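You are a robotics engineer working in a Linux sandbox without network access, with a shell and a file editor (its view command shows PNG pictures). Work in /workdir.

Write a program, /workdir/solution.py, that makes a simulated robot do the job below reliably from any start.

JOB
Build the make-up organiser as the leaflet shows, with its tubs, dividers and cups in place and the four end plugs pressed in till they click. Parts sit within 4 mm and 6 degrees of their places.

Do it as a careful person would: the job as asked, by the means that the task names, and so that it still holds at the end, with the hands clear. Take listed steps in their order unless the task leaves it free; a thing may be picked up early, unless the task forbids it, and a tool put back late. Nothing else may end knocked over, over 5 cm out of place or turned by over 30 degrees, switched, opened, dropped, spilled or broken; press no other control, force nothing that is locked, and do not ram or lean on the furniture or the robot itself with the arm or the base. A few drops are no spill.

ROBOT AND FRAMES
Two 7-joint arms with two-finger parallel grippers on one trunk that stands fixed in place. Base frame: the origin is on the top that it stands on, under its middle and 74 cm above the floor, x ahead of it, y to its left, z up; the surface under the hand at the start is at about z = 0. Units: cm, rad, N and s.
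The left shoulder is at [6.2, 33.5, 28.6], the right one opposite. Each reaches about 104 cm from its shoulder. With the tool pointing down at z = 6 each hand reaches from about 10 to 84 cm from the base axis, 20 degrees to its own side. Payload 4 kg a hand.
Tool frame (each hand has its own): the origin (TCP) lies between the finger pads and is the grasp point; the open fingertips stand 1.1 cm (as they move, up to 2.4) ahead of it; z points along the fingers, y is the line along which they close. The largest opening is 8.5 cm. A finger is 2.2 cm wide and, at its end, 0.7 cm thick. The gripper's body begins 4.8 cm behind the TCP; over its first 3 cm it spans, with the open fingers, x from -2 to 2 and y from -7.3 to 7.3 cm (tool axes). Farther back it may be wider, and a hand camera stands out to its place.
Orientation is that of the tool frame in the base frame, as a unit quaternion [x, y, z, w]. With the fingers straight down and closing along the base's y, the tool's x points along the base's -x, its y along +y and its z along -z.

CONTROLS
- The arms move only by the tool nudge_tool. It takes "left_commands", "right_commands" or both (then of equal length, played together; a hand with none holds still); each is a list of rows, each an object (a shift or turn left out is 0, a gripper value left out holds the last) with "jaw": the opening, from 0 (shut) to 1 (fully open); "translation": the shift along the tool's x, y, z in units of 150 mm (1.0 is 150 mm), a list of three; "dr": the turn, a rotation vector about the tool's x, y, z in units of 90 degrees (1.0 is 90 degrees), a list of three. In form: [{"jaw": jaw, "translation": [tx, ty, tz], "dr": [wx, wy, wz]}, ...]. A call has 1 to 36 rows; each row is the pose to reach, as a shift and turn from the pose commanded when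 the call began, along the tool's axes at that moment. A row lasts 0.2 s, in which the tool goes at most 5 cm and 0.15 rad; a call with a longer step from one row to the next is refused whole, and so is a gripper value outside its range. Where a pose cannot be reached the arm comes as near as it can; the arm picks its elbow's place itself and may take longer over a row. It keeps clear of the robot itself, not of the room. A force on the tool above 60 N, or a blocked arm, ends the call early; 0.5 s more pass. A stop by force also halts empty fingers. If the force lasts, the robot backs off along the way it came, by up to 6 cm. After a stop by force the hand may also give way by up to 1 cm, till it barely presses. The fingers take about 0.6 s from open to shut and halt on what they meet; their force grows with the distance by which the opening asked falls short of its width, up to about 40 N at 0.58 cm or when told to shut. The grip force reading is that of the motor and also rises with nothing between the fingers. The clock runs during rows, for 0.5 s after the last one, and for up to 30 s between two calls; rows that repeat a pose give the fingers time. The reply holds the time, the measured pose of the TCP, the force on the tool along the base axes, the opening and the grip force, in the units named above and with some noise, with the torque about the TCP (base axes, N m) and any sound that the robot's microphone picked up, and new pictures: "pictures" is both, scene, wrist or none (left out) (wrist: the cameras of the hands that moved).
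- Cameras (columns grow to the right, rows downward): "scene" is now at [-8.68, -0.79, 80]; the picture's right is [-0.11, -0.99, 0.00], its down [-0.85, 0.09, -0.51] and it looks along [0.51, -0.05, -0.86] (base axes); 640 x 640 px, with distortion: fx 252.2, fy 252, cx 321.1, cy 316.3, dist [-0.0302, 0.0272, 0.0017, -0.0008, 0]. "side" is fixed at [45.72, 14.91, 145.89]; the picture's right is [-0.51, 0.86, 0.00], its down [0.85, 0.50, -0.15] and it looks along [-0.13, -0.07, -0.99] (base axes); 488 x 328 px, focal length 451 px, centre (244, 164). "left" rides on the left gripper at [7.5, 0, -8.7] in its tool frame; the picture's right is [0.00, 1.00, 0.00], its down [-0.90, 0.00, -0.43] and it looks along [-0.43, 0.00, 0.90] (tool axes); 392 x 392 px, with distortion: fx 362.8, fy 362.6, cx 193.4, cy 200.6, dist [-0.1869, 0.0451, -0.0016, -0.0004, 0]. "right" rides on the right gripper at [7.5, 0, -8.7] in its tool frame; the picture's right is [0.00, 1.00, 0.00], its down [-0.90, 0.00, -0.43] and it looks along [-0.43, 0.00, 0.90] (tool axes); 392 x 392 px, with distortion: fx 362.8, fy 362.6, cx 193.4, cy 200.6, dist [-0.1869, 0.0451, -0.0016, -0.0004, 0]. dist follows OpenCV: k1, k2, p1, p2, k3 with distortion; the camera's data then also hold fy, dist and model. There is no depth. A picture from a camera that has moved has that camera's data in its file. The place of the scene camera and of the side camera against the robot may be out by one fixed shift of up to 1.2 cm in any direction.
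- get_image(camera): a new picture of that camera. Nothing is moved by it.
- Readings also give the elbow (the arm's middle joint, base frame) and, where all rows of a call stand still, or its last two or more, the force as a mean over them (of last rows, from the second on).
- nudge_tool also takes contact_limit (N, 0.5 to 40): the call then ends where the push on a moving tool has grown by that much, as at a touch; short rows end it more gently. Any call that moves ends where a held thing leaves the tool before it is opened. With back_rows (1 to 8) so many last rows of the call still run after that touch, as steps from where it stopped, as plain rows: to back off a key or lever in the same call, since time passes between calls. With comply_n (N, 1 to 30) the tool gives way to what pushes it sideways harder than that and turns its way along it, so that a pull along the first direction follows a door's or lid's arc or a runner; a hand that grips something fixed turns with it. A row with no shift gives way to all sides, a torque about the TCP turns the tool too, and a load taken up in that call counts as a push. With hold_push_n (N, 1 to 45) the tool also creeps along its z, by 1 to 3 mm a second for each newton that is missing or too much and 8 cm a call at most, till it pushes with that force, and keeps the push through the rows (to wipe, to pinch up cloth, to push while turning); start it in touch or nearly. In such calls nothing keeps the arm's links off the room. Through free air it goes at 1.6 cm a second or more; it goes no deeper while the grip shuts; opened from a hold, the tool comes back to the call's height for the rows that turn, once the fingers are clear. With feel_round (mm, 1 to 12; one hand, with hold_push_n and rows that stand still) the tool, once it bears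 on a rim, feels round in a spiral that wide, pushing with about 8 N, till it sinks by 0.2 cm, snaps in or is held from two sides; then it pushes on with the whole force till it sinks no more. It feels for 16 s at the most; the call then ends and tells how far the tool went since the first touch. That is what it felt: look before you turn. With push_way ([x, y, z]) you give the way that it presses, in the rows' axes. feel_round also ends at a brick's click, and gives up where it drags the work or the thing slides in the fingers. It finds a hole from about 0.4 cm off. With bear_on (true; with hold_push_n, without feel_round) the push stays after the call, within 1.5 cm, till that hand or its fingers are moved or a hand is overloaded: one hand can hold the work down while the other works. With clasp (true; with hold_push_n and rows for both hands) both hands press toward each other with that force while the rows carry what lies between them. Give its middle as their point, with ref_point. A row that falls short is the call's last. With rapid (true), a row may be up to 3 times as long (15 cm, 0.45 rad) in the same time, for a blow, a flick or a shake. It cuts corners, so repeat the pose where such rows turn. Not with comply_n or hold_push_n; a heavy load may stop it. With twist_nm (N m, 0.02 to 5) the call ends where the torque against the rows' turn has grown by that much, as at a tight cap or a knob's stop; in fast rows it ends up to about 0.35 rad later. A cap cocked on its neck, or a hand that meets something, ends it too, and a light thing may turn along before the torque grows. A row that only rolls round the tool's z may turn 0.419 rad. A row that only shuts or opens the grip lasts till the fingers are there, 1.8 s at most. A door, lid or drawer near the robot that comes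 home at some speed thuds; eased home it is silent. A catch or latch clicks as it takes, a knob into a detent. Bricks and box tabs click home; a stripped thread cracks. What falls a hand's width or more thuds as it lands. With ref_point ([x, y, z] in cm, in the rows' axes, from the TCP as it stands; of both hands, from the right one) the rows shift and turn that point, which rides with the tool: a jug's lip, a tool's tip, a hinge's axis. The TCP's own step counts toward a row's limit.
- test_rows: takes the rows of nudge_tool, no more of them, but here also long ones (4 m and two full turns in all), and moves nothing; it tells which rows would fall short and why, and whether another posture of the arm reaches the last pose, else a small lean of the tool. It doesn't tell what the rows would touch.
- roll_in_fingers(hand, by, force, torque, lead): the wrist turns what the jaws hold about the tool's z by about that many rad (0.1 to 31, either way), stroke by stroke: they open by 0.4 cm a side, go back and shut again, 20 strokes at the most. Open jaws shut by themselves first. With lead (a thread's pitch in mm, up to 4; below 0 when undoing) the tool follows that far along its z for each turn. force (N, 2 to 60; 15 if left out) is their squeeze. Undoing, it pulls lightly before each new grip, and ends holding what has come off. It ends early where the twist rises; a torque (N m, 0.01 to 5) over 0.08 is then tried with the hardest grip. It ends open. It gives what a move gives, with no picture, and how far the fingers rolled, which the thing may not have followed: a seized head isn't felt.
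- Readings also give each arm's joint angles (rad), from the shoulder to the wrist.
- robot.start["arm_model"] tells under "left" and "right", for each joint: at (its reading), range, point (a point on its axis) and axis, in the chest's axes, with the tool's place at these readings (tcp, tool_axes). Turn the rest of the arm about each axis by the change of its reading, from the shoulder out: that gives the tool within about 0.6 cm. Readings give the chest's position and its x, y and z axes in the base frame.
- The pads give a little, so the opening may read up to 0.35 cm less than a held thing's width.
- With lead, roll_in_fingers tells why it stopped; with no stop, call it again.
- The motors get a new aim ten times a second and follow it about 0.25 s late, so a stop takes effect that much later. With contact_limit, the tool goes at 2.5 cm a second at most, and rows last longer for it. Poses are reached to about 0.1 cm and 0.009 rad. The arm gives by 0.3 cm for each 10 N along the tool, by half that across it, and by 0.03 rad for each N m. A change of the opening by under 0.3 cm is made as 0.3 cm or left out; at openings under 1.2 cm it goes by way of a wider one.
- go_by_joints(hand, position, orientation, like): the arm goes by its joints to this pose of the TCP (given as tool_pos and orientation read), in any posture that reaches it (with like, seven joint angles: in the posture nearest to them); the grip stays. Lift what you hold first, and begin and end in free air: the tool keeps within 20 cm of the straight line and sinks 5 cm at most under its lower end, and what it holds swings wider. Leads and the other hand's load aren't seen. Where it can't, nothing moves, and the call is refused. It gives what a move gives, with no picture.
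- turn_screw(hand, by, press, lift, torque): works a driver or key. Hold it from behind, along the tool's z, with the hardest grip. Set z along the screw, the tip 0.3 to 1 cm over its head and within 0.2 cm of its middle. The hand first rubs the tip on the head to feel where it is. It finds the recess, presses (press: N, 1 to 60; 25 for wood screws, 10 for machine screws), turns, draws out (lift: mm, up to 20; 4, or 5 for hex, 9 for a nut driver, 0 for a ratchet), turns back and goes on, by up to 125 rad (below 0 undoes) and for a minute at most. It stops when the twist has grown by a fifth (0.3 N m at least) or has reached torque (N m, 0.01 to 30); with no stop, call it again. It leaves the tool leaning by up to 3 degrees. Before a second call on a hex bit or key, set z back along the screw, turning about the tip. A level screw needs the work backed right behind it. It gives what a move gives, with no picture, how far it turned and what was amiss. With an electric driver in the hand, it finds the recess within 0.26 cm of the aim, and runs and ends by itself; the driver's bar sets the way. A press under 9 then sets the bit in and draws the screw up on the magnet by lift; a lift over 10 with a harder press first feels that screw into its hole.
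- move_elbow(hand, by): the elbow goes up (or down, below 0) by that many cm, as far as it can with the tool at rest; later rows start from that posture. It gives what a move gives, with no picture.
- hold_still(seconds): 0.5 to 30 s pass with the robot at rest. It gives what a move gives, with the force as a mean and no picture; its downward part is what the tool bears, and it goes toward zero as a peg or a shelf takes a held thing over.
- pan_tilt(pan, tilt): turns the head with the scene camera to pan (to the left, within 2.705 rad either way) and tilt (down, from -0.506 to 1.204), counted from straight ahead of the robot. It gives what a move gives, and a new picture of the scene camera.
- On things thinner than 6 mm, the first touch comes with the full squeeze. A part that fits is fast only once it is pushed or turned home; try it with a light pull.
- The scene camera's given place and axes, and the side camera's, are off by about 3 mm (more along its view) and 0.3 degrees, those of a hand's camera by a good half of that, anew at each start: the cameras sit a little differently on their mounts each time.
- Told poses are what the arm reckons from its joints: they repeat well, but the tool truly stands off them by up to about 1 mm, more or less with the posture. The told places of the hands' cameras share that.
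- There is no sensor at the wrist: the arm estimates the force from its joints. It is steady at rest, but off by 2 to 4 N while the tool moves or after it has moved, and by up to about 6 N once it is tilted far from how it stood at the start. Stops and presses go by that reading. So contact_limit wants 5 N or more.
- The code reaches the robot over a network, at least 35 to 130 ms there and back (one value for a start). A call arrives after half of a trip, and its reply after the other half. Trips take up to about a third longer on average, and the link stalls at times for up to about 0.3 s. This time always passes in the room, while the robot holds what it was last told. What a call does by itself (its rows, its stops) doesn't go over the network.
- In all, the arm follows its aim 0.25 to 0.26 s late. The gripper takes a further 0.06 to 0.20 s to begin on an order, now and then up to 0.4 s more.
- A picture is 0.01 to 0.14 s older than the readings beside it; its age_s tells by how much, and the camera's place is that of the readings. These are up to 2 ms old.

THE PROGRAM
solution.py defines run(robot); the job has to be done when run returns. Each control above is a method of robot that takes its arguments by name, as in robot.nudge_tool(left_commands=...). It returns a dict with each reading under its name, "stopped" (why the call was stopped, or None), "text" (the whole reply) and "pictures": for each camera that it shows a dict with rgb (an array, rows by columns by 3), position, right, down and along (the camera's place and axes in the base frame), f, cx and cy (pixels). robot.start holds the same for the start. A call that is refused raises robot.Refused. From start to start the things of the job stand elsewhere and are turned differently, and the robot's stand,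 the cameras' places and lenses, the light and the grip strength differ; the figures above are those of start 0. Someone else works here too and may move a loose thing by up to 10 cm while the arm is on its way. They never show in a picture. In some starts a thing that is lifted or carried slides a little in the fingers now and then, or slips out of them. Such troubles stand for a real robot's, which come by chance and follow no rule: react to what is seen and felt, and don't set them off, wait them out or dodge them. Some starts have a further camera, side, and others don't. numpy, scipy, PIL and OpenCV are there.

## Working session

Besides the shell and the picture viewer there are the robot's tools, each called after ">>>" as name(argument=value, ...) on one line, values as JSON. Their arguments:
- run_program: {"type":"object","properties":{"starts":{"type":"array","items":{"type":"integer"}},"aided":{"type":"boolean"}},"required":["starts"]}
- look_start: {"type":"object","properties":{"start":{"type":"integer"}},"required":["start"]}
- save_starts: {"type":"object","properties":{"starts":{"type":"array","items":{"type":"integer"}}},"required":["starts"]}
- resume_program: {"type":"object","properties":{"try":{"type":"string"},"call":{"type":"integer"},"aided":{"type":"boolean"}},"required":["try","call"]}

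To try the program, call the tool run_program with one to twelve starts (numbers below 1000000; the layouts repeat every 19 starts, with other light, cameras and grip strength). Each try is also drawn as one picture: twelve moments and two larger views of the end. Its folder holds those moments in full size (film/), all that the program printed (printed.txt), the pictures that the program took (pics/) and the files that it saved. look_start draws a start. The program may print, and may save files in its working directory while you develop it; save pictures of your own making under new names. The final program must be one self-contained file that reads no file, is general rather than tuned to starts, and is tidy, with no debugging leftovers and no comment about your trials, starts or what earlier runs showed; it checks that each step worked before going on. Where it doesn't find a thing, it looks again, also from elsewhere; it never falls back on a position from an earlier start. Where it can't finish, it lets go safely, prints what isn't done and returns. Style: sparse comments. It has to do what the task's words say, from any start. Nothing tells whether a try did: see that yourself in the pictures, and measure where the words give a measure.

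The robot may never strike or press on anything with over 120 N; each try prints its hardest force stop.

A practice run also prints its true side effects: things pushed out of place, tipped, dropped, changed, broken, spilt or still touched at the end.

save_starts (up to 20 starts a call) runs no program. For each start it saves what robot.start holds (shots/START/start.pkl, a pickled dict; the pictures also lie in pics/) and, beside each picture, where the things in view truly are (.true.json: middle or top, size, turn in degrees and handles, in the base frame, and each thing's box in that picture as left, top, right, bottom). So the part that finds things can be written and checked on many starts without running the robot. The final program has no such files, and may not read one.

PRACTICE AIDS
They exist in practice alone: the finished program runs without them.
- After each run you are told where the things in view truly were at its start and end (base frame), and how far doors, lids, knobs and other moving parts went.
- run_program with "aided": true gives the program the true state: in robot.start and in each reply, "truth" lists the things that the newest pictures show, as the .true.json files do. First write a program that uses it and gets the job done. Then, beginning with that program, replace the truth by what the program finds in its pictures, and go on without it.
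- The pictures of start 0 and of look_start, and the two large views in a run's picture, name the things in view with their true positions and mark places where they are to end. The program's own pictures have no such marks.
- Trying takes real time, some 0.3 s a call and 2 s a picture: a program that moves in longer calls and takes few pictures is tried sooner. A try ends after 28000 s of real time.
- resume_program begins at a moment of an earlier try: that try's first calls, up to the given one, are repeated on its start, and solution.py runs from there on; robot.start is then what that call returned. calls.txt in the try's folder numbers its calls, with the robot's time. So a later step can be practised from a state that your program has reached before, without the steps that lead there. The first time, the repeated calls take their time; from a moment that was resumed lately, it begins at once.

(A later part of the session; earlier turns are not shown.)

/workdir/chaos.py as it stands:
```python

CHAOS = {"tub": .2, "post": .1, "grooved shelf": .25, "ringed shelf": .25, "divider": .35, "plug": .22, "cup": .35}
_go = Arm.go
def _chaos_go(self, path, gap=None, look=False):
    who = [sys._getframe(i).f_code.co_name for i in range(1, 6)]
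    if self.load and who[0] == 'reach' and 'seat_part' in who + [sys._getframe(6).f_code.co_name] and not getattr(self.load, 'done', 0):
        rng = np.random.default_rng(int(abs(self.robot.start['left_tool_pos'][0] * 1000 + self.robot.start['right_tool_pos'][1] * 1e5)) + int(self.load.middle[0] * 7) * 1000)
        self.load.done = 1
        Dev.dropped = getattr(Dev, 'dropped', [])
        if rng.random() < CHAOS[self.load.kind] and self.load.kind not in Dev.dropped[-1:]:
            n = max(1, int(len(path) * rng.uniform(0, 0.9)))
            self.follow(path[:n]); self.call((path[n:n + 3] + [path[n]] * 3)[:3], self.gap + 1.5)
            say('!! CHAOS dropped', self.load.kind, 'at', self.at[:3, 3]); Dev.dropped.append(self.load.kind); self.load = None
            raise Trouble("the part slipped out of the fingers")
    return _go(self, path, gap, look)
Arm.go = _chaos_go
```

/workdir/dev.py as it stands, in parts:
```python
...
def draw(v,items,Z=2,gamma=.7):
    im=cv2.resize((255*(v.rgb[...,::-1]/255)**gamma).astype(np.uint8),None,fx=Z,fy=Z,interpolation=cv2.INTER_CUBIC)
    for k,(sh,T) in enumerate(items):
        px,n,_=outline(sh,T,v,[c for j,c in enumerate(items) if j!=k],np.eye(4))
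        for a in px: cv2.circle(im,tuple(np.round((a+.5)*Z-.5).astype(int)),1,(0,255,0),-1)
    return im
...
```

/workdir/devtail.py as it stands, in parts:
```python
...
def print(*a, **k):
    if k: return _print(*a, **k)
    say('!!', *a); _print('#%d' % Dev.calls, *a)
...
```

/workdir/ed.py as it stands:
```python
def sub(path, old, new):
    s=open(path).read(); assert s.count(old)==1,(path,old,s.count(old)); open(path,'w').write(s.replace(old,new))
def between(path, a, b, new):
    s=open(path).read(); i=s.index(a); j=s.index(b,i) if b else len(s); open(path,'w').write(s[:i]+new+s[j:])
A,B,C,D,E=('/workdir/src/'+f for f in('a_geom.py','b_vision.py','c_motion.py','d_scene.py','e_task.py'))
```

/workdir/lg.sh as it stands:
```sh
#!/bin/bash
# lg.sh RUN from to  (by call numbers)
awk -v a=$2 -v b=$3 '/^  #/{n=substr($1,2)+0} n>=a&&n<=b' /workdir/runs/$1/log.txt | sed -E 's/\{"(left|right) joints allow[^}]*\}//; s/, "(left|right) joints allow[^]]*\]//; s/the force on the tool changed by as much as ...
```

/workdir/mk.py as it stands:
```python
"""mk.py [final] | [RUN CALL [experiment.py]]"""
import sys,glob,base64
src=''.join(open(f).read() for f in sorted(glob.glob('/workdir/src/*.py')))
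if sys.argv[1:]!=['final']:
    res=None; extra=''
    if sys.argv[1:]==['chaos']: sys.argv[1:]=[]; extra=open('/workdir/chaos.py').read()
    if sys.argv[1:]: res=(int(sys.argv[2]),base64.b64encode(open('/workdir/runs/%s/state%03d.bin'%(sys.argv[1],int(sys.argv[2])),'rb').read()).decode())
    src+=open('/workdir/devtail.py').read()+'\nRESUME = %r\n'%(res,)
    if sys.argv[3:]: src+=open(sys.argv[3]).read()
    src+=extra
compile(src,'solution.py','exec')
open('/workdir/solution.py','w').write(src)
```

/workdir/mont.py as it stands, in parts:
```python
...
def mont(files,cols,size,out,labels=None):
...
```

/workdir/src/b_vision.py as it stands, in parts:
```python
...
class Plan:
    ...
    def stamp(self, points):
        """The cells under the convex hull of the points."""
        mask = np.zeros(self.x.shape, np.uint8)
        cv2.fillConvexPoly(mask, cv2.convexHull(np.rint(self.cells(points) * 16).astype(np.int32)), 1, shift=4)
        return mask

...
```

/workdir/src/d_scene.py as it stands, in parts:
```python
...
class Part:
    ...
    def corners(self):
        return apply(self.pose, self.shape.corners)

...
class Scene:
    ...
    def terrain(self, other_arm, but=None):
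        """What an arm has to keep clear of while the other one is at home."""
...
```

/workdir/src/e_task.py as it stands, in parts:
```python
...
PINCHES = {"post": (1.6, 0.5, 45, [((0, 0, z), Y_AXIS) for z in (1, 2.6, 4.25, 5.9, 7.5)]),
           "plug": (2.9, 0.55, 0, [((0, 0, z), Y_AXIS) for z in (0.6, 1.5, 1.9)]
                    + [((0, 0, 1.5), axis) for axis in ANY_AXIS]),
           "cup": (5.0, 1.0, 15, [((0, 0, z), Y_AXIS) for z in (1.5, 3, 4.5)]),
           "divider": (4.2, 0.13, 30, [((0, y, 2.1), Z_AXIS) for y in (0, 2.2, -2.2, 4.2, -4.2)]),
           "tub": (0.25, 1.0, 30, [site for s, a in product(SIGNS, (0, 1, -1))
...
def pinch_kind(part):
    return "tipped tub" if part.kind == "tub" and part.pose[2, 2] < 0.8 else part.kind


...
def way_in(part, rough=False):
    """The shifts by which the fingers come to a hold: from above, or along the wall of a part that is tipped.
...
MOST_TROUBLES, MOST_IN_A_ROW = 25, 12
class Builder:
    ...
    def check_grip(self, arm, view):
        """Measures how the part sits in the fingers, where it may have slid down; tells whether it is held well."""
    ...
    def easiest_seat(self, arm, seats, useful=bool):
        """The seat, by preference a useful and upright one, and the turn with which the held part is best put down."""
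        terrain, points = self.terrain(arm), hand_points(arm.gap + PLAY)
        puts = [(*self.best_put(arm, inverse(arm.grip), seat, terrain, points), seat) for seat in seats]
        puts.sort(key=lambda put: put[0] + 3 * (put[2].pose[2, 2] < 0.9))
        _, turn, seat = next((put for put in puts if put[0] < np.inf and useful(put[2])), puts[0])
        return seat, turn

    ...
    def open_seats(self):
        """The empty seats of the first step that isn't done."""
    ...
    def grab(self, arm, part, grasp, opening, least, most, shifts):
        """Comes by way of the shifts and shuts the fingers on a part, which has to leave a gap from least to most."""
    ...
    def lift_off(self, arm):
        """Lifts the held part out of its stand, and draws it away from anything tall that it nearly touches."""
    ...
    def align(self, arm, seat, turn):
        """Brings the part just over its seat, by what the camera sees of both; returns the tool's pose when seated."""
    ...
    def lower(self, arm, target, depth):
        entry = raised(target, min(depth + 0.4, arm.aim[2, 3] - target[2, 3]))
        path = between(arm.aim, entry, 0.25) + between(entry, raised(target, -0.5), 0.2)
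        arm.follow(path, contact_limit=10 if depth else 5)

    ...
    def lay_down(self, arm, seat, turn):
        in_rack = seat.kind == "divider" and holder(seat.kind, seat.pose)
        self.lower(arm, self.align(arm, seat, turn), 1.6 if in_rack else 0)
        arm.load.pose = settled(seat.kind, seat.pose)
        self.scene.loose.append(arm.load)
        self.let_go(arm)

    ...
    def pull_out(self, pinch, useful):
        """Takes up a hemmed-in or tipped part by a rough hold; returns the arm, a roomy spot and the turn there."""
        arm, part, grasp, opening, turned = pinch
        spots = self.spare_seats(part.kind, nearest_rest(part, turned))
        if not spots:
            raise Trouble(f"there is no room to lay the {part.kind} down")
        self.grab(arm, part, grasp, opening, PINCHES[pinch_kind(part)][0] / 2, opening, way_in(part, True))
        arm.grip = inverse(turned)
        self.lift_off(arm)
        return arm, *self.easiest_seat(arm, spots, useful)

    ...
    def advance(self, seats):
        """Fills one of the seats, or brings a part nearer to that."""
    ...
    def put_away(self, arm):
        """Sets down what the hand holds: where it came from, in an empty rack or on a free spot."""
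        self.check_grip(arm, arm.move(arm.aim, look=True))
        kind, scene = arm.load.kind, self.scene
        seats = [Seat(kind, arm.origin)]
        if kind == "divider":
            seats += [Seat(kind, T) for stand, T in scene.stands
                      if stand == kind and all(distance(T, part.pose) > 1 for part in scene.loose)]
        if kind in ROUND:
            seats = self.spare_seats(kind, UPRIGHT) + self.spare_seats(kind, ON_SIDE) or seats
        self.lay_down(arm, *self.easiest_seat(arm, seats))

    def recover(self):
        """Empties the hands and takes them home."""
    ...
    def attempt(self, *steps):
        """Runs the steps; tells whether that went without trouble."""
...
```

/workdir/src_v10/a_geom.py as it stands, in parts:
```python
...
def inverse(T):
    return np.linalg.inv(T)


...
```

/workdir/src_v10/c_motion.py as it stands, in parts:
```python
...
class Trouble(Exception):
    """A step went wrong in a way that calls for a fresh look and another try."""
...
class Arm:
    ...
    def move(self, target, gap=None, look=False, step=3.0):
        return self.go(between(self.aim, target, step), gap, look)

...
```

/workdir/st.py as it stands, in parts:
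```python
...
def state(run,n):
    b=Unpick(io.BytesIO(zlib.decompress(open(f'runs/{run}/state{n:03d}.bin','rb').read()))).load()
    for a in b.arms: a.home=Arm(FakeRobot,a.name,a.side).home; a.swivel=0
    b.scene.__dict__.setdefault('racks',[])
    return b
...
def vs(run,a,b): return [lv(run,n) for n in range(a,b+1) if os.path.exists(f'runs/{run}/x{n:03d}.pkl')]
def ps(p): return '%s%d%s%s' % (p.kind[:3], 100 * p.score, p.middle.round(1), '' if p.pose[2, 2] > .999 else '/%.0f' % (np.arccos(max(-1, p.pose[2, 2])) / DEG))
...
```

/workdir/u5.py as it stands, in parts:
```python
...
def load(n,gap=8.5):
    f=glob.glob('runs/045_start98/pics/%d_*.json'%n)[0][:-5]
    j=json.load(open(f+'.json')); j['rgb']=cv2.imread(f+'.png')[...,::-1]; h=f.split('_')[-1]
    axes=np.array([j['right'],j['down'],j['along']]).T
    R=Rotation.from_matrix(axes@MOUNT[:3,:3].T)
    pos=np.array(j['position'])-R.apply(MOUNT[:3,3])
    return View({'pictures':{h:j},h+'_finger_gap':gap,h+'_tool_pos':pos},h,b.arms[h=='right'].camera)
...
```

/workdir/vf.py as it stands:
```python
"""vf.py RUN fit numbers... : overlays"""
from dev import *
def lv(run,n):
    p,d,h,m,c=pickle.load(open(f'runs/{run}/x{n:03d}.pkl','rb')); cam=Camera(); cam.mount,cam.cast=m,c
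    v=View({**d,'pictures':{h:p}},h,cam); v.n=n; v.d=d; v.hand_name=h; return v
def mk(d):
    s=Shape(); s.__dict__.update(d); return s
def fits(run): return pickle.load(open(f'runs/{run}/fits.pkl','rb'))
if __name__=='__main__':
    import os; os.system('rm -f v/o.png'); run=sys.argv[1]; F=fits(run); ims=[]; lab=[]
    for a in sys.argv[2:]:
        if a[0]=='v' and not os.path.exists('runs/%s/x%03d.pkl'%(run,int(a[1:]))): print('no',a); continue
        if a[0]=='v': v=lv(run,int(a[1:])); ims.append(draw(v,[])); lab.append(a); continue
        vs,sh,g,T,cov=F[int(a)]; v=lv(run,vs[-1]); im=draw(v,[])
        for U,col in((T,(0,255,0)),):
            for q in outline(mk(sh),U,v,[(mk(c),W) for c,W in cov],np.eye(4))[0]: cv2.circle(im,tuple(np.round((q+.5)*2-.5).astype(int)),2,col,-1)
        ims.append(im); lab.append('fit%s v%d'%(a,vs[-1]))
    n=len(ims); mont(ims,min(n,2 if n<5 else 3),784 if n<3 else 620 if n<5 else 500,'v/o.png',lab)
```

```bash
cd /workdir && ./lg.sh 054_start108 276 394 210 | grep -v "^ #\(29[3-9]\|30[0-9]\|31[0-9]\|36[0-9]\|37[0-2]\) "
```

```text
 #276 1016/201s r n12 at [42.59 -1.45 26.49] F [3. . -.] gap 8.50 q3 -.5 ey 24 
 #277 1020/203s r n14 at [41.83 10.63 24.51] F [-. -. 1.] gap 8.50 q3 -.6 ey 19 
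 fit5 measure_stack v[277] d [-.05 -.01 -.01] r [-. . .] s .68 at [44.24 7.59 7.89]
 fit6 measure_seated v[277] d [-.04 .04 -. ] r [-.5 .4 -.3] s .83 at [43.74 10.99 9.68]
== divider after call 277
 job left div74[32. 27.9 1.3]/73 tilt 17 in part 88 open 7.4 pull_out
 #278 1023/207s move_ r n0 {'by': 20} at [41.83 10.62 24.53] F [1. -1. 1.] gap 8.50 q3 -.0 ey 16 
 #279 1027/210s r n17 at [43.05 -10.16 27.62] F [1. -1. -.] gap 8.50 q3 .3 ey 22 
 #280 1030/213s r n12 at [44.27 -30.81 30.53] F [1. -. 1.] gap 8.50 q3 .6 ey 28 
 #281 1033/215s r n12 at [44.97 -42.93 32.01] F [-. -. 1.] gap 8.50 q3 .8 ey 29 
 #282 1036/217s go_by r n0 at [44.98 -43.03 32. ] F [. -1. .] gap 8.50 q3 .0 ey 36 
 #283 1040/219s l n13 at [40.08 36.55 25.4 ] F [1. 2. -3.] gap 8.47 q3 .3 ey 33 
 #284 1041/220s l n3 at [38.55 34.42 23.06] F [-. 2. -2.] gap 8.47 q3 .3 ey 32 
 #285 1042/221s l n3 at [36.95 32.24 20.63] F [1. 1. 2.] gap 8.47 q3 .3 ey 32 
 #286 1044/222s l n3 at [35.33 30.19 18.23] F [-. 3. -.] gap 8.47 q3 .3 ey 31 
 #287 1045/223s l n4 at [33.56 27.75 15.23] F [1. 2. -3.] gap 8.47 q3 .4 ey 30 
 #288 1047/225s l n6 at [33.13 27.2 14.18] F [. -1. -1.] gap 8.47 q3 .4 ey 29 
 #289 1050/228s l n11 at [37.25 27.73 5.96] F [1. 1. -1.] gap 7.49 q3 .2 ey 31 
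 #290 1052/230s l n9 {lim8} at [37.4 27.82 3.05] F [-. 2. 4.] gap 7.53 q3 .2 ey 32 
 #291 1054/233s l n3 at [37.47 27.9 3.2 ] F [4. 5. 7.] gap .00 q3 .2 ey 32 
 #292 1057/236s l n3 at [37.48 27.91 3.16] F [1. 3. .] gap 7.49 q3 .2 ey 32 
!! Trouble: the fingers missed the divider.
== recover after call 292
 fit7 measure_seated v[302, 311, 303] d [.03 -.21 -1.06] r [-.3 .1 .1] s .11 at [44.7 4. 8.63]
 fit8 measure_stack v[302, 311, 301, 303] d [.08 .1 -.01] r [. -. .2] s .61 at [44.32 7.69 7.89]
 found v299-314 on None: DOUBT div66[30.7 27.3 1.2]/109 div30[34. 26.4 1.2]/108 MISSING ['divider']
 #320 1141/310s l n7 at [30.71 24.23 13.67] F [-. 1. .] gap 8.50 q3 -.2 ey 27 
 #321 1143/312s l n9 at [30.79 24.44 13.74] F [-1. 3. -1.] gap 8.50 q3 -.2 ey 28 
 #322 1145/313s l n4 at [30.69 24.7 13.73] F [. 1. -.] gap 8.50 q3 -.1 ey 29 
 #323 1146/314s l n4 at [30.79 24.93 13.85] F [-3. 1. .] gap 8.50 q3 -.0 ey 30 
 #324 1148/315s l n4 at [30.74 25.11 13.85] F [. . -3.] gap 8.50 q3 .1 ey 30 
 #325 1149/316s l n4 at [30.74 25.41 13.84] F [-1. 3. -2.] gap 8.50 q3 .1 ey 31 
 #326 1150/317s l n4 at [30.67 25.61 13.92] F [-1. . -3.] gap 8.50 q3 .2 ey 31 
 #327 1152/318s l n4 at [30.71 25.84 14. ] F [1. 1. -1.] gap 8.50 q3 .3 ey 30 
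 #328 1154/321s l n9 at [30.81 25.98 13.96] F [-. -1. .] gap 8.50 q3 .3 ey 30 
 #329 1157/322s l n8 at [31.29 25.96 13.92] F [1. . -1.] gap 8.50 q3 .2 ey 30 
 #330 1158/323s l n4 at [31.81 25.89 13.91] F [3. 2. -1.] gap 8.50 q3 .2 ey 31 
 #331 1160/325s l n4 at [32.31 25.88 13.84] F [1. 2. -2.] gap 8.50 q3 .1 ey 31 
 #332 1161/326s l n4 at [32.77 25.76 13.75] F [-1. 1. -.] gap 8.50 q3 .0 ey 30 
 #333 1163/327s l n5 at [33.34 25.79 13.68] F [1. 4. -1.] gap 8.50 q3 -.1 ey 29 
 #334 1164/329s l n6 at [33.48 25.79 13.61] F [-1. 2. -1.] gap 8.50 q3 -.1 ey 29 
 found v320-334 on None: div73[30.7 27.3 1.3]/71 DOUBT MISSING []
trays [array([38.6, 37.6]), array([36., -26.])]
== divider after call 334
 job left div73[30.7 27.3 1.4]/71 tilt 15 in part 75 open 6.2 pull_out
 #335 1170/336s l n6 at [32.97 26.92 14.01] F [-. 2. -.] gap 8.50 q3 -.0 ey 31 
 #336 1172/337s l n5 at [32.74 27.26 14.06] F [. 1. 1.] gap 8.50 q3 .0 ey 31 
 #337 1174/340s l n9 at [34.43 26.15 5.44] F [2. 3. -.] gap 6.23 q3 .0 ey 29 
 #338 1177/342s l n9 {lim8} at [34.42 26.24 2.53] F [. 1. 4.] gap 6.23 q3 .0 ey 29 
 #339 1179/345s l n3 at [34.75 25.86 3.65] F [. -4. 30.] gap 2.90 q3 .0 ey 28 
 #340 1181/347s l n4 at [35.01 26.3 5.23] F [6. 3. 14.] gap 1.19 q3 .0 ey 29 
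!! Trouble: the left arm was held up: out of reach.
== recover after call 340
 #341 1182/349s l n3 at [34.89 26.31 5.28] F [4. 4. 15.] gap 1.15 q3 .0 ey 29 
 fit9 check_grip v[341] d [. .1 . ] r [-.1 -.2 .1] s .04 at [31.15 28.27 3.03]
 #342 1184/352s l n5 at [34.56 26.17 5.12] F [2. 3. 42.] gap 1.15 q3 -.0 ey 28 
 #343 1187/357s l n14 at [34.84 26.93 35.26] F [-1. 1. -2.] gap .38 q3 -.0 ey 32 
!! Trouble: the left arm was held up: out of reach.
== recover after call 343
 #344 1189/359s l n3 at [34.84 26.93 35.24] F [-1. 1. -2.] gap .38 q3 -.0 ey 32 
 fit10 check_grip v[344] d [.12 .01 -. ] r [-.1 .3 -.3] s -.15 at [31.76 29.74 32.95]
 #345 1195/368s l n29 at [34.5 26.15 5.09] F [-1. 5. 25.] gap .38 q3 -.0 ey 28 
 #346 1199/373s l n14 at [34.35 26.26 36.06] F [1. 2. -2.] gap .38 q3 -.0 ey 32 
!! Trouble: the left arm was held up: out of reach.
== recover after call 346
 #347 1200/375s l n3 at [34.35 26.26 36.03] F [1. 2. -2.] gap .38 q3 -.0 ey 32 
 fit11 check_grip v[347] d [-.15 -.03 -.01] r [.2 -.3 -.4] s -.14 at [31.05 29.22 33.85]
 #348 1207/384s l n29 at [34.45 26.34 4.95] F [-3. 2. 25.] gap .38 q3 -.0 ey 28 
 #349 1210/389s l n14 at [34.18 26.34 36.1 ] F [-1. 2. -1.] gap .38 q3 -.0 ey 32 
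!! Trouble: the left arm was held up: out of reach.
== recover after call 349
 #350 1211/391s l n3 at [34.19 26.34 36.11] F [-1. 3. -1.] gap .38 q3 -.0 ey 32 
 fit12 check_grip v[350] d [-.15 -.16 -.01] r [-.2 .3 .2] s -.07 at [30.95 29.45 33.91]
 #351 1218/402s l n29 at [34.45 26.31 4.9 ] F [-2. 2. 22.] gap .38 q3 -.0 ey 28 
 #352 1221/407s l n14 at [34.26 26.44 36.16] F [1. 3. -2.] gap .38 q3 -.0 ey 32 
!! Trouble: the left arm was held up: out of reach.
== recover after call 352
 #353 1223/409s l n3 at [34.27 26.44 36.13] F [1. 3. -2.] gap .38 q3 -.0 ey 32 
 fit13 check_grip v[353] d [.1 -.17 .02] r [-.1 .2 -.3] s -.06 at [31.26 29.49 33.83]
 #354 1229/419s l n29 at [34.44 26.22 4.87] F [-3. 5. 22.] gap .38 q3 -.0 ey 28 
 #355 1233/424s l n14 at [34.29 26.39 36.25] F [-2. 2. -2.] gap .38 q3 -.0 ey 32 
 #356 1234/426s go_by l n0 at [42. 33.03 37.03] F [2. 1. -2.] gap .38 q3 .1 ey 33 
 #357 1236/429s l n6 at [44.98 43.01 31.99] F [2. 1. -1.] gap .38 q3 .1 ey 35 
!! Trouble: the left arm was held up: out of reach.
== recover after call 357
 #358 1237/431s l n3 at [44.97 42.96 32.05] F [1. 1. -1.] gap .38 q3 .1 ey 35 
 fit14 check_grip v[358] d [.06 -.2 -. ] r [-.1 .1 -.2] s .06 at [41.95 45.16 28.91]
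 #359 1242/437s l n18 at [36.7 29.68 6.96] F [1. 4. -2.] gap .38 q3 .0 ey 31 
 fit15 check_grip v[360] d [-.1 .09 -.02] r [-. .1 .4] s -.15 at [31.17 29.17 2.63]
 #373 1281/473s l n7 at [44.99 43.03 31.95] F [1. . -2.] gap 8.47 q3 .3 ey 34 
 #374 1282/474s go_by l n0 at [44.95 43.02 31.96] F [1. 1. -2.] gap 8.47 q3 .0 ey 36 
 #375 1287/477s r n17 at [33.18 -41.41 34.54] F [1. -. 1.] gap 8.50 q3 -.2 ey 33 
 #376 1289/480s r n9 at [30.05 -41.01 34.98] F [1. -. .] gap 8.50 q3 -.3 ey 33 
 #377 1292/482s r n10 at [48. -41.97 34.98] F [3. . 1.] gap 8.50 q3 -.3 ey 35 
 #378 1295/484s r n11 at [46.03 -23.07 34.98] F [-. . -.] gap 8.50 q3 -.4 ey 29 
 #379 1298/487s r n11 at [41.99 -5.02 35.07] F [2. 2. 2.] gap 8.50 q3 -.4 ey 19 
 #380 1300/489s r n9 at [28.03 -4.96 34.98] F [2. -. 1.] gap 8.50 q3 -.5 ey 22 
 #381 1303/491s r n10 at [29.97 -23. 34.98] F [-. -1. 1.] gap 8.50 q3 -.4 ey 32 
 fit16 measure_seated v[369, 379, 370] d [-.12 .15 -.63] r [-.5 .7 -.5] s .08 at [44.62 4.46 9.06]
 fit17 measure_stack v[369, 379, 368, 370] d [-.01 -.01 -.01] r [. -. -.] s .60 at [44.31 7.68 7.89]
 found v366-381 on None: div72[30.2 27.5 2.6] DOUBT MISSING []
trays [array([38.6, 37.6]), array([36., -26.])]
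== divider after call 381
 job left div72[30.2 27.5 2.6] tilt 15 in part 15 open 1.7 pick
 #382 1314/505s r n17 at [41.77 -38.67 32.74] F [1. -1. -.] gap 8.50 q3 .2 ey 33 
 #383 1316/507s r n7 at [44.95 -43.01 32.06] F [-1. . -1.] gap 8.50 q3 .2 ey 34 
 #384 1318/509s l n9 at [32.6 27.45 19.48] F [1. 1. -1.] gap 8.47 q3 -.1 ey 32 
 #385 1320/510s l n4 at [32.2 27.03 15.31] F [1. 2. .] gap 8.47 q3 -.2 ey 32 
 #386 1323/513s l n8 at [32.47 26.91 8.52] F [-. . -3.] gap 1.68 q3 -.2 ey 31 
 #387 1325/515s l n10 {lim8} at [32.47 26.8 5.3 ] F [-1. 2. -1.] gap 1.68 q3 -.1 ey 30 
 #388 1327/517s l n3 at [32.47 26.8 5.3 ] F [-1. 2. -.] gap .38 q3 -.1 ey 31 
 #389 1328/518s l n4 at [32.47 26.84 7.52] F [-2. 4. -3.] gap .00 q3 -.2 ey 31 
 #390 1329/520s l n24 at [32.46 26.81 7.81] F [1. 6. -2.] gap .00 q3 -.2 ey 31 {'row 1: the held thing left the tool; the commanded pose is now the measured one'}
!! Trouble: the part slipped out of the fingers.
== recover after call 390
 #391 1333/523s l n15 at [45.01 43.07 31.96] F [2. -1. -.] gap .00 q3 .0 ey 36 
 #392 1338/526s l n17 at [33.17 41.41 34.53] F [1. 3. .] gap 8.47 q3 -.2 ey 32 
 #393 1340/528s l n9 at [30.04 40.92 35.03] F [. 4. -3.] gap 8.47 q3 -.3 ey 32 
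 #394 1343/530s l n10 at [48.07 41.98 34.99] F [-1. 3. -1.] gap 8.47 q3 -.3 ey 35 
```

```bash
cd /workdir && cat src/c_motion.py
```

```text
# ---------------------------------------------------------------- moving the arms

SHOULDER = np.array([6, 33, 28.58])
UPPER_ARM, FOREARM, HAND_LENGTH = 42.08, 31.43, 30.95
OPEN = 8.5
TALL, CLIMB = 150, 34  # what stands for a wall, and how far a hand rises to get over something
MARGINS = (0.25, 0.7, 1.4, 2.6)
SAG = 1.4  # room for a held part to slide down in the fingers


class Trouble(Exception):
    """A step went wrong in a way that calls for a fresh look and another try."""


def pointing(at, heading, tilt=0.0):
    """A tool pose with the fingers down; a positive tilt leans the wrist to the camera's side."""
    return pose(at, (0, 0, heading)) @ lean(-tilt) @ DOWN


def joint_angles(tools, side):
    """The joints for an array of tool poses, with the elbow straight above the line from shoulder to wrist."""
    mirror = np.diag([1, side, 1, 1])
    tools = mirror @ np.asarray(tools) @ mirror
    wrist = tools[:, :3, 3] - HAND_LENGTH * tools[:, :3, 2] - SHOULDER
    span = np.linalg.norm(wrist, axis=1)
    azimuth = np.arctan2(wrist[:, 1], wrist[:, 0])
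    elbow = np.arccos(np.clip((span ** 2 - UPPER_ARM ** 2 - FOREARM ** 2) / (2 * UPPER_ARM * FOREARM), -1, 1))
    upper = np.arccos(wrist[:, 2] / span) - np.arctan2(FOREARM * np.sin(elbow), UPPER_ARM + FOREARM * np.cos(elbow))
    forearm = Rotation.from_euler("ZY", np.c_[azimuth, upper + elbow]).as_matrix()
    W = forearm.transpose(0, 2, 1) @ tools[:, :3, :3] * (-1, -1, 1)
    return np.c_[-azimuth, upper, 0 * span, elbow, np.arctan2(W[:, 1, 2], W[:, 0, 2]),
                 np.arccos(np.clip(W[:, 2, 2], -1, 1)), np.arctan2(W[:, 2, 1], -W[:, 2, 0])]


def joint_room(tools, side):
    """How far (rad) the tightest joint is from its working range; below 0 the pose is out of reach."""
    q = joint_angles(tools, side)
    return np.min([1.5 - abs(q[:, 0]), q[:, 3] - 0.3, 2.49 - q[:, 3], 1.9 - abs(q[:, 4]), q[:, 5] - 0.3,
                   2.0 - q[:, 5], 2.85 - abs(q[:, 6])], 0)


def elbow_may_swing(tools, side):
    """Per tool pose, whether the elbow stands far out with the wrist nearly straight, so that a turn swings it fast."""
    q = joint_angles(tools, side)
    return (SHOULDER[1] - UPPER_ARM * np.sin(q[:, 1]) * np.sin(q[:, 0]) > 24) & (q[:, 5] < 1.1)


def box_points(low, high, pitch):
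    """Points on a box's faces."""
    axes = [np.linspace(a, b, int(np.ceil((b - a) / pitch)) + 1) for a, b in zip(low, high)]
    points = np.stack(np.meshgrid(*axes), -1).reshape(-1, 3)
    return points[((points == low) | (points == high)).any(1)]


def hand_points(gap):
    """Points on the outside of fingers, palm, camera and wrist, in the tool's frame."""
    boxes = [(box, 0.75 if box[5] > 0.8 else 1.3) for box in np.array(make_hand(gap).boxes)]
    boxes += [(np.array(box), 2) for box in ((4, -3, -12.5, 10.8, 3, -7.5), (-6, -3.5, -12, -2, 3.5, -7),
                                             (-4, -4, -17, 4, 4, -8.5), (0, -5.7, -17, 8.8, 5.7, -13.5))]
    boxes.append((np.array((-4.5, -4.5, -35, 4.5, 4.5, -17)), 3))
    return np.vstack([box_points(box[:3], box[3:], pitch) for box, pitch in boxes])


def pad_ends(gap):
    return np.array([(x, s * gap / 2, fingertip(gap)) for x in (-1.1, -0.55, 0, 0.55, 1.1) for s in SIGNS])


class Terrain:
    """The height of whatever stands in the way, widened by each of the margins."""

    def __init__(self, plan, height):
        self.plan = plan
        self.levels = [cv2.dilate(height.astype(np.float32), disc(margin)) + 0.5 * margin for margin in MARGINS]

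    def lift(self, tools, points):
        """For each margin and tool pose, how far it has to rise for the points to be clear."""
        tools = np.asarray(tools, np.float32)
        points = points.astype(np.float32) @ tools[:, :3, :3].transpose(0, 2, 1) + tools[:, None, :3, 3]
        cells = self.plan.cells(points)
        return np.array([(sample(level, cells) - points[..., 2]).max(1) for level in self.levels])


def between(A, B, step=4.0, turn=0.12, extra_turns=0):
    """Poses from A to B that start and end gently, turning about the vertical the short way or a longer one."""
    heading = (heading_of(B) - heading_of(A) + np.pi) % (2 * np.pi) - np.pi + 2 * np.pi * extra_turns
    rest = turn_of(inverse(A) @ spin(-heading) @ B)
    n = int(np.ceil(1.3 * max(distance(A, B) / step, (abs(heading) + np.linalg.norm(rest)) / turn, 0.1)))
    speed = np.minimum(1, (0.5 + np.minimum(np.arange(n), np.arange(n)[::-1])) / (0.2 * n))
    path = []
    for share in np.cumsum(speed) / speed.sum():
        T = spin(share * heading) @ A @ pose(turn=share * rest)
        T[:3, 3] = A[:3, 3] + share * (B[:3, 3] - A[:3, 3])
        path.append(T)
    return path


def arch(across, terrain, points, floor, low):
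    """The poses raised over the floor and over what lies under them, closely if low."""
    z = np.array([T[2, 3] for T in across])
    lifts = terrain.lift(across, points)[:3 if low else 4] + (0.3 + SAG * low)
    lift = np.where(lifts < CLIMB, lifts, -np.inf).max(0)
    lift[lifts[0] >= CLIMB] = TALL
    need = z + np.maximum(lift, [floor - apply(T, points)[:, 2].min() for T in across])
    need = np.maximum(need, min(z[0], z[-1]) if low else z)
    need[[0, -1]] = np.maximum(need, z)[[0, -1]]
    rows = np.arange(len(z))
    if not low:
        need = np.minimum(np.maximum.accumulate(need), np.maximum.accumulate(need[::-1])[::-1])
    need = (need - (3 if low else 2) * np.maximum(abs(rows - rows[:, None]) - 1, 0)).max(1)
    return [raised(T, by) for T, by in zip(across, need - z)]


def route(A, B, side, terrain, points, carrying):
    """A way up from A, across and down to B that keeps the points clear; None if there is none.

    What is carried goes low and slowly, so that it would not fall far."""
    def leg(start, end):
        ways = [between(start, end, step, extra_turns=extra) for extra in (0, 1, -1)]
        return max(ways, key=lambda way: min(room, joint_room(way, side).min()))

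    floor, step = (3.3, 2) if carrying else (10.5, 4)
    room = min(0, *joint_room([A, B], side)) - 0.02
    hub = pointing((40, 20 * side, max(A[2, 3], B[2, 3])), np.pi)
    for stops, higher in product(([A, B], [A, hub, B]), (0, 6, 14)):
        across = [A] + [T for start, end in zip(stops, stops[1:]) for T in leg(start, end)]
        across = arch(across, terrain, points, floor + higher, carrying)
        if max(T[2, 3] for T in across) < 50 and joint_room(across, side).min() > room:
            return between(A, across[0], 3) + across[1:] + between(across[-1], B, 0.75 * step)
    return None


class Arm:
    def __init__(self, robot, name, side):
        self.robot, self.name, self.side = robot, name, side
        self.camera = Camera()
        self.load, self.grip, self.origin, self.clicked = None, None, None, False
        self.home = pointing((45, 43 * side, 32), np.pi)
        self.read(robot.start)
        self.aim = self.at

    def read(self, reply):
        self.reply = reply
        turn = Rotation.from_quat(reply[self.name + "_orientation"]).as_rotvec()
        self.at = pose(reply[self.name + "_tool_pos"], turn)
        self.gap = reply[self.name + "_finger_gap"]
        self.swivel, self.elbow_out = reply[self.name + "_joint angles"][2], self.side * reply[self.name + "_elbow"][1]
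        self.clicked |= any(sound in str(reply.get("heard")) for sound in ("snap", "click"))

    def points(self, gap=None):
        """Points on the hand and on what it holds, in the tool's frame."""
        points = hand_points(self.gap if gap is None else gap)
        if self.load:
            return np.vstack([points, apply(self.grip, np.vstack([self.load.shape.points, self.load.shape.corners]))])
        return points

    def call(self, path, gap=None, **options):
        """Plays one call's worth of poses; tells whether the tool got to the last."""
        steps = [inverse(self.aim) @ T for T in path]
        rows = [{"translation": (step[:3, 3] / 15).round(6).tolist(),
                 "dr": (turn_of(step) / (np.pi / 2)).round(6).tolist()} for step in steps]
        if gap is not None:
            rows[0]["jaw"] = float(np.clip(gap / OPEN, 0, 1))
        self.read(self.robot.nudge_tool(**{self.name + "_commands": rows}, **options))
        stopped, error = self.reply["stopped"], inverse(path[-1]) @ self.at
        arrived = not stopped and np.linalg.norm(error[:3, 3]) < 0.8 and np.linalg.norm(turn_of(error)) < 0.06
        # rows count from the commanded pose, which the reading shows only with some scatter
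        trust = 0.3 + 0.6 * ramp(distance(self.aim, path[-1]), 3, 20)
        self.aim = path[-1] @ pose(trust * error[:3, 3], 0.3 * turn_of(error)) if arrived else self.at
        if self.load and "left the" in (stopped or ""):
            self.load = None
            raise Trouble("the part slipped out of the fingers")
        return arrived

    def keep_elbow_in(self, target):
        """As the hand turns, the elbow tends to swing outward, where a wall may stand."""
        for _ in range(2):
            if self.swivel < -0.3 and self.elbow_out > 37 or self.swivel < -0.5 and self.side * target[1, 3] > 10:
                self.read(self.robot.move_elbow(hand=self.name, by=20))

    def follow(self, path, gap=None, look=False, **options):
        """Plays a path of any length; with look, takes a picture at its end."""
        path = list(path) + [path[-1]] * 2 * look
        while path:
            cautious = np.clip((44 - self.elbow_out) / 30, 0.15, 0.45)
            n, widest = 1, np.where(elbow_may_swing(path[:36], self.side), cautious, 1.3)
            while n < len(widest) and angle_between(self.aim, path[n]) < widest[n]:
                n += 1
            part, path = path[:n], path[n:]
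            far = len(path) > 4 or distance(self.aim, part[-1]) + 40 * angle_between(self.aim, part[-1]) > 12
            if far or self.elbow_out > 42 and not self.load:
                self.keep_elbow_in(part[-1])
            if not self.call(part, gap, **options, **({"pictures": "wrist"} if look and not path else {})):
                return False
        return True

    def go(self, path, gap=None, look=False):
        """Follows a path that ought to be free."""
        if not self.follow(path, gap, look):
            raise Trouble(f"the {self.name} arm was held up: {self.reply['stopped'] or 'out of reach'}")
        return View(self.reply, self.name, self.camera) if look else None

    def move(self, target, gap=None, look=False, step=3.0):
        return self.go(between(self.aim, target, step), gap, look)

    def feel(self, target, step, limit):
        """Goes straight toward the target till a touch; tells whether it got there untouched."""
        return self.follow(between(self.aim, target, step, 0.05), contact_limit=limit)

    def push(self, force, rows=5, **options):
        """Bears straight down with that force."""
        self.call([self.aim] * rows, hold_push_n=force, push_way=(-self.aim[2, :3]).tolist(), **options)
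        self.aim = self.at

    def rise(self, by):
        """Goes straight up; a push leaves the commanded pose below the measured one, so it may take several goes."""
        target = raised(self.at, by)
        for _ in range(3):
            self.follow(between(self.aim, target, 1.2))
            self.aim = self.at
            if self.at[2, 3] > target[2, 3] - 0.5:
                return

    def jaws(self, gap):
        self.call([self.aim] * 3, gap)

    def unwind(self, target):
        """Takes the plain posture at the target, by the joints."""
        like = joint_angles([target], self.side)[0].tolist()
        self.read(self.robot.go_by_joints(hand=self.name, position=target[:3, 3].tolist(), like=like,
                                          orientation=Rotation.from_matrix(target[:3, :3]).as_quat().tolist()))
        self.aim = self.at
```

```bash
cd /workdir && cat > e2.py <<'EOF'
from ed import *
sub(E,'''        self.lower(arm, self.align(arm, seat, turn), 1.6 if in_rack else 0)
''','''        self.lower(arm, self.align(arm, seat, turn), 1.6 if in_rack else seat.depth)
''')
sub(E,'''        self.grab(arm, part, grasp, opening, PINCHES[pinch_kind(part)][0] / 2, opening, way_in(part, True))
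        arm.grip = inverse(turned)
        self.lift_off(arm)
''','''        least = PINCHES[pinch_kind(part)][0] / 2
        self.grab(arm, part, grasp, opening, least, opening, way_in(part, True))
        arm.grip = inverse(turned)
        self.lift_off(arm)
        if arm.gap < least:
            raise Trouble(f"the {part.kind} has turned in the fingers")
''')
sub(E,'''        self.check_grip(arm, arm.move(arm.aim, look=True))
        kind, scene = arm.load.kind, self.scene
''','''        held_well = self.check_grip(arm, arm.move(arm.aim, look=True))
        kind, scene = arm.load.kind, self.scene
''')
sub(E,'''        self.lay_down(arm, *self.easiest_seat(arm, seats))

    def recover''','''        seat, turn = self.easiest_seat(arm, seats)
        seat.depth = 0 if held_well else 3  # it may hang lower than it is thought to, so feel down from higher up
        self.lay_down(arm, seat, turn)

    def recover''')
EOF
python e2.py; awk 'length>120' src/*.py; ls runs/054_start108/*.bin | tr '\n' ' '; grep -n "116[0-9]\.\|117[0-9]\." runs/054_start108/calls.txt | cut -c1-140
cat > ex10.py <<'EOF'
def experiment(b):
    for a in b.arms: say('at', a.at[:3, 3], a.aim[:3, 3], a.gap)
    def dividers():
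        while b.open_seats()[0].kind == 'divider': b.advance(b.open_seats())
    if not b.attempt(dividers):
        while b.in_a_row < MOST_IN_A_ROW and not b.attempt(b.recover, b.survey, dividers): pass
    b.attempt(b.recover); print('built', len(b.scene.built))
EOF
```

```text
runs/054_start108/state194.bin runs/054_start108/state215.bin runs/054_start108/state252.bin runs/054_start108/state277.bin runs/054_start108/state292.bin runs/054_start108/state334.bin runs/054_start108/state340.bin runs/054_start108/state343.bin runs/054_start108/state346.bin runs/054_start108/state349.bin runs/054_start108/state352.bin runs/054_start108/state357.bin runs/054_start108/state381.bin runs/054_start108/state390.bin runs/054_start108/state409.bin runs/054_start108/state425.bin 444:444 1161.0 s nudge_tool
445:445 1162.6 s nudge_tool
446:446 1164.4 s nudge_tool
447:447 1169.8 s nudge_tool
448:448 1171.5 s nudge_tool
449:449 1174.3 s nudge_tool
450:450 1176.8 s nudge_tool
451:451 1179.0 s nudge_tool
```

```bash
cd /workdir && python mk.py 054_start108 334 ex10.py
```

```text
(no output)
```

>>> resume_program(try="054_start108", call=446)

```text
start 108: the program ran to its end; ended at 1601 s after 146 calls; force stops 0; side effects: none; picture: runs/055_start108/film.png
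truly, at the start (base frame, cm): rack base middle [44.3, 7.8, 1.3], turned -83.0 degrees; grooved shelf middle [52.1, 40.4, 2.0], turned -93.0 degrees; ringed shelf middle [45.9, -38.4, 2.0], turned -2.0 degrees; rack post middle [28.2, 37.3, 4.8], turned -90.0 degrees; rack post middle [28.2, 42.1, 4.8], turned -90.0 degrees; rack post middle [33.8, 37.3, 4.8], turned -90.0 degrees; rack post middle [33.8, 42.1, 4.8], turned -90.0 degrees; little tub middle [31.0, 48.7, 2.5], turned -90.0 degrees; brush cup middle [48.5, 25.3, 3.5], turned -90.0 degrees; shelf divider middle [31.0, 31.5, 2.6], turned -90.0 degrees; rack post middle [25.9, -24.3, 4.8], turned -98.0 degrees; rack post middle [25.3, -29.0, 4.8], turned -98.0 degrees; rack post middle [31.5, -25.0, 4.8], turned -98.0 degrees; rack post middle [30.8, -29.8, 4.8], turned -98.0 degrees; little tub middle [27.2, -35.9, 2.5], turned -98.0 degrees; brush cup middle [44.6, -15.1, 3.5], turned 73.0 degrees
truly, at the end (base frame, cm): rack base middle [44.3, 7.7, 1.3], turned -82.0 degrees; grooved shelf middle [44.3, 7.7, 9.6], turned -82.0 degrees; ringed shelf middle [45.9, -38.4, 2.0], turned -2.0 degrees; rack post middle [28.2, 42.0, 4.8], turned -90.0 degrees; rack post middle [48.2, 18.1, 5.1], turned -81.0 degrees; rack post middle [40.3, -2.8, 5.1], turned 158.0 degrees; little tub middle [43.8, 11.7, 2.8], turned 98.0 degrees; brush cup middle [48.5, 25.3, 3.5], turned -90.0 degrees; shelf divider middle [30.8, 28.3, 0.7], turned 68.0 degrees; rack post middle [25.9, -24.3, 4.8], turned -98.0 degrees; rack post middle [25.3, -29.0, 4.8], turned -98.0 degrees; rack post middle [37.7, 16.7, 5.1], turned 138.0 degrees; rack post middle [30.8, -29.8, 4.8], turned -98.0 degrees; little tub middle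 [44.9, 3.5, 2.8], turned -82.0 degrees; brush cup middle [44.6, -15.1, 3.5], turned 73.0 degrees; shelf divider middle [43.8, 11.1, 11.8], turned 98.0 degrees
#340 Trouble: the part slipped out of the fingers.
#372 Trouble: no divider can be taken up.
#392 Trouble: no divider can be taken up.
#414 Trouble: no divider can be taken up.
#434 Trouble: no divider can be taken up.
#455 Trouble: no divider can be taken up.
#477 Trouble: no divider can be taken up.
#480 built 9
#480 calls 480 real 392 s
```

```bash
cd /workdir && ./lg.sh 055_start108 335 342 170; ./lg.sh 055_start108 356 373 170 | grep -v "^ #"; ls runs/055_start108 | tr '\n' ' ' | cut -c1-700; cat > u15.py <<'EOF'
from st import *
b=state('055_start108',372); sc=b.scene
part=[p for p in sc.loose if p.kind=='divider'][0]; print(ps(part), part.corners[:4]); print([ps(p) for p in sc.loose])
h=b.terrain(b.arms[0],part).levels[0]; ys,xs=slice(int((16+84)/.2),int((44+84)/.2)),slice(int((20+4)/.2),int((54+4)/.2))
im=cv2.cvtColor((np.clip(h,0,3)*80).astype(np.uint8),cv2.COLOR_GRAY2BGR)
im[sc.plan.stamp(part.corners)>0,2]=255
im=cv2.resize(im[ys,xs][::-1],None,fx=3.5,fy=3.5,interpolation=0)
V=vs('055_start108',358,372)
mont([im]+[draw(v,[(part.shape,part.pose)]) for v in V[-2:]],3,500,'v/o.png')
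EOF
python u15.py
```

```text
 #335 1168/4s l n6 at [32.93 26.94 14.09] F [-1. 1. -1.] gap 8.50 q3 -.0 ey 30 
 #336 1170/6s l n5 at [32.77 27.18 14.03] F [-. 2. -1.] gap 8.50 q3 .0 ey 31 
 #337 1172/8s l n9 at [34.48 26.2 5.43] F [-. 1. .] gap 6.23 q3 .0 ey 29 
 #338 1175/10s l n9 {lim8} at [34.4 26.16 2.52] F [-. 2. 7.] gap 6.23 q3 .0 ey 29 
 #339 1177/13s l n3 at [34.63 26.09 3.25] F [. -1. 22.] gap 3.92 q3 .0 ey 28 
 #340 1179/15s l n4 at [34.34 26.2 4.58] F [. 2. -2.] gap .00 q3 .0 ey 29 {'row 4: the held thing left the tool; the commanded pose is now the measured one'}
!! Trouble: the part slipped out of the fingers.
== recover after call 340
 #341 1183/19s l n17 at [45.02 43.02 32. ] F [1. 1. -2.] gap .00 q3 .2 ey 35 
 #342 1188/22s l n17 at [33.27 41.41 34.51] F [-. 2. -1.] gap 8.47 q3 -.1 ey 33 
 fit0 measure_seated v[346, 356, 347] d [-.08 .13 -.83] r [-.1 -.3 .1] s .06 at [44.7 4.45 8.86]
 fit1 measure_stack v[346, 356, 345, 347] d [-.02 .01 -.01] r [-. -. -.] s .59 at [44.3 7.7 7.89]
 found v343-358 on None: DOUBT div73[30.8 28.5 .6]/90 div66[30.8 28.5 .6]/92 div65[30.8 28.5 .6]/92 MISSING ['divider']
 found v363-372 on None: div69[30.8 28.3 .7]/90 DOUBT MISSING []
== divider after call 372
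!! Trouble: no divider can be taken up.
== recover after call 372
calls.txt errs.pkl film film.png fits.pkl log.txt pics printed.txt solution.py state334.bin state340.bin state372.bin state392.bin state414.bin state434.bin state455.bin state477.bin x336.pkl x337.pkl x343.pkl x344.pkl x345.pkl x346.pkl x347.pkl x348.pkl x353.pkl x354.pkl x355.pkl x356.pkl x357.pkl x358.pkl x363.pkl x366.pkl x372.pkl x377.pkl x378.pkl x379.pkl x380.pkl x381.pkl x382.pkl x387.pkl x388.pkl x389.pkl x390.pkl x391.pkl x392.pkl x397.pkl x398.pkl x399.pkl x400.pkl x401.pkl x403.pkl x408.pkl x409.pkl x410.pkl x411.pkl x412.pkl x414.pkl x419.pkl x420.pkl x421.pkl x422.pkl x423.pkl x424.pkl x428.pkl x429.pkl x430.pkl x431.pkl x432.pkl x434.pkl x439.pkl x440.pkl x441.pkl x442.pkl x443
div69[30.8 28.3  0.7]/90 [[24.95 30.84  0.86]
 [24.66 26.65  0.88]
 [36.92 30.01  0.87]
 [36.63 25.82  0.89]]
['rin77[ 45.9 -38.6   1.9]', 'cup79[48.3 25.4  3.5]', 'cup73[ 44.6 -15.3   3.5]', 'pos71[ 30.7 -29.6   4.8]', 'pos69[28.  42.2  4.8]', 'pos68[ 25.1 -28.9   4.8]', 'plu77[ 23.8 -13.4   1.8]', 'plu81[36.6 -8.9  1.3]', 'pos68[ 26.  -24.3   4.8]', 'div69[30.8 28.3  0.7]/90', 'plu86[33.  19.7  1.3]', 'plu83[22.7 25.9  1.3]']
```

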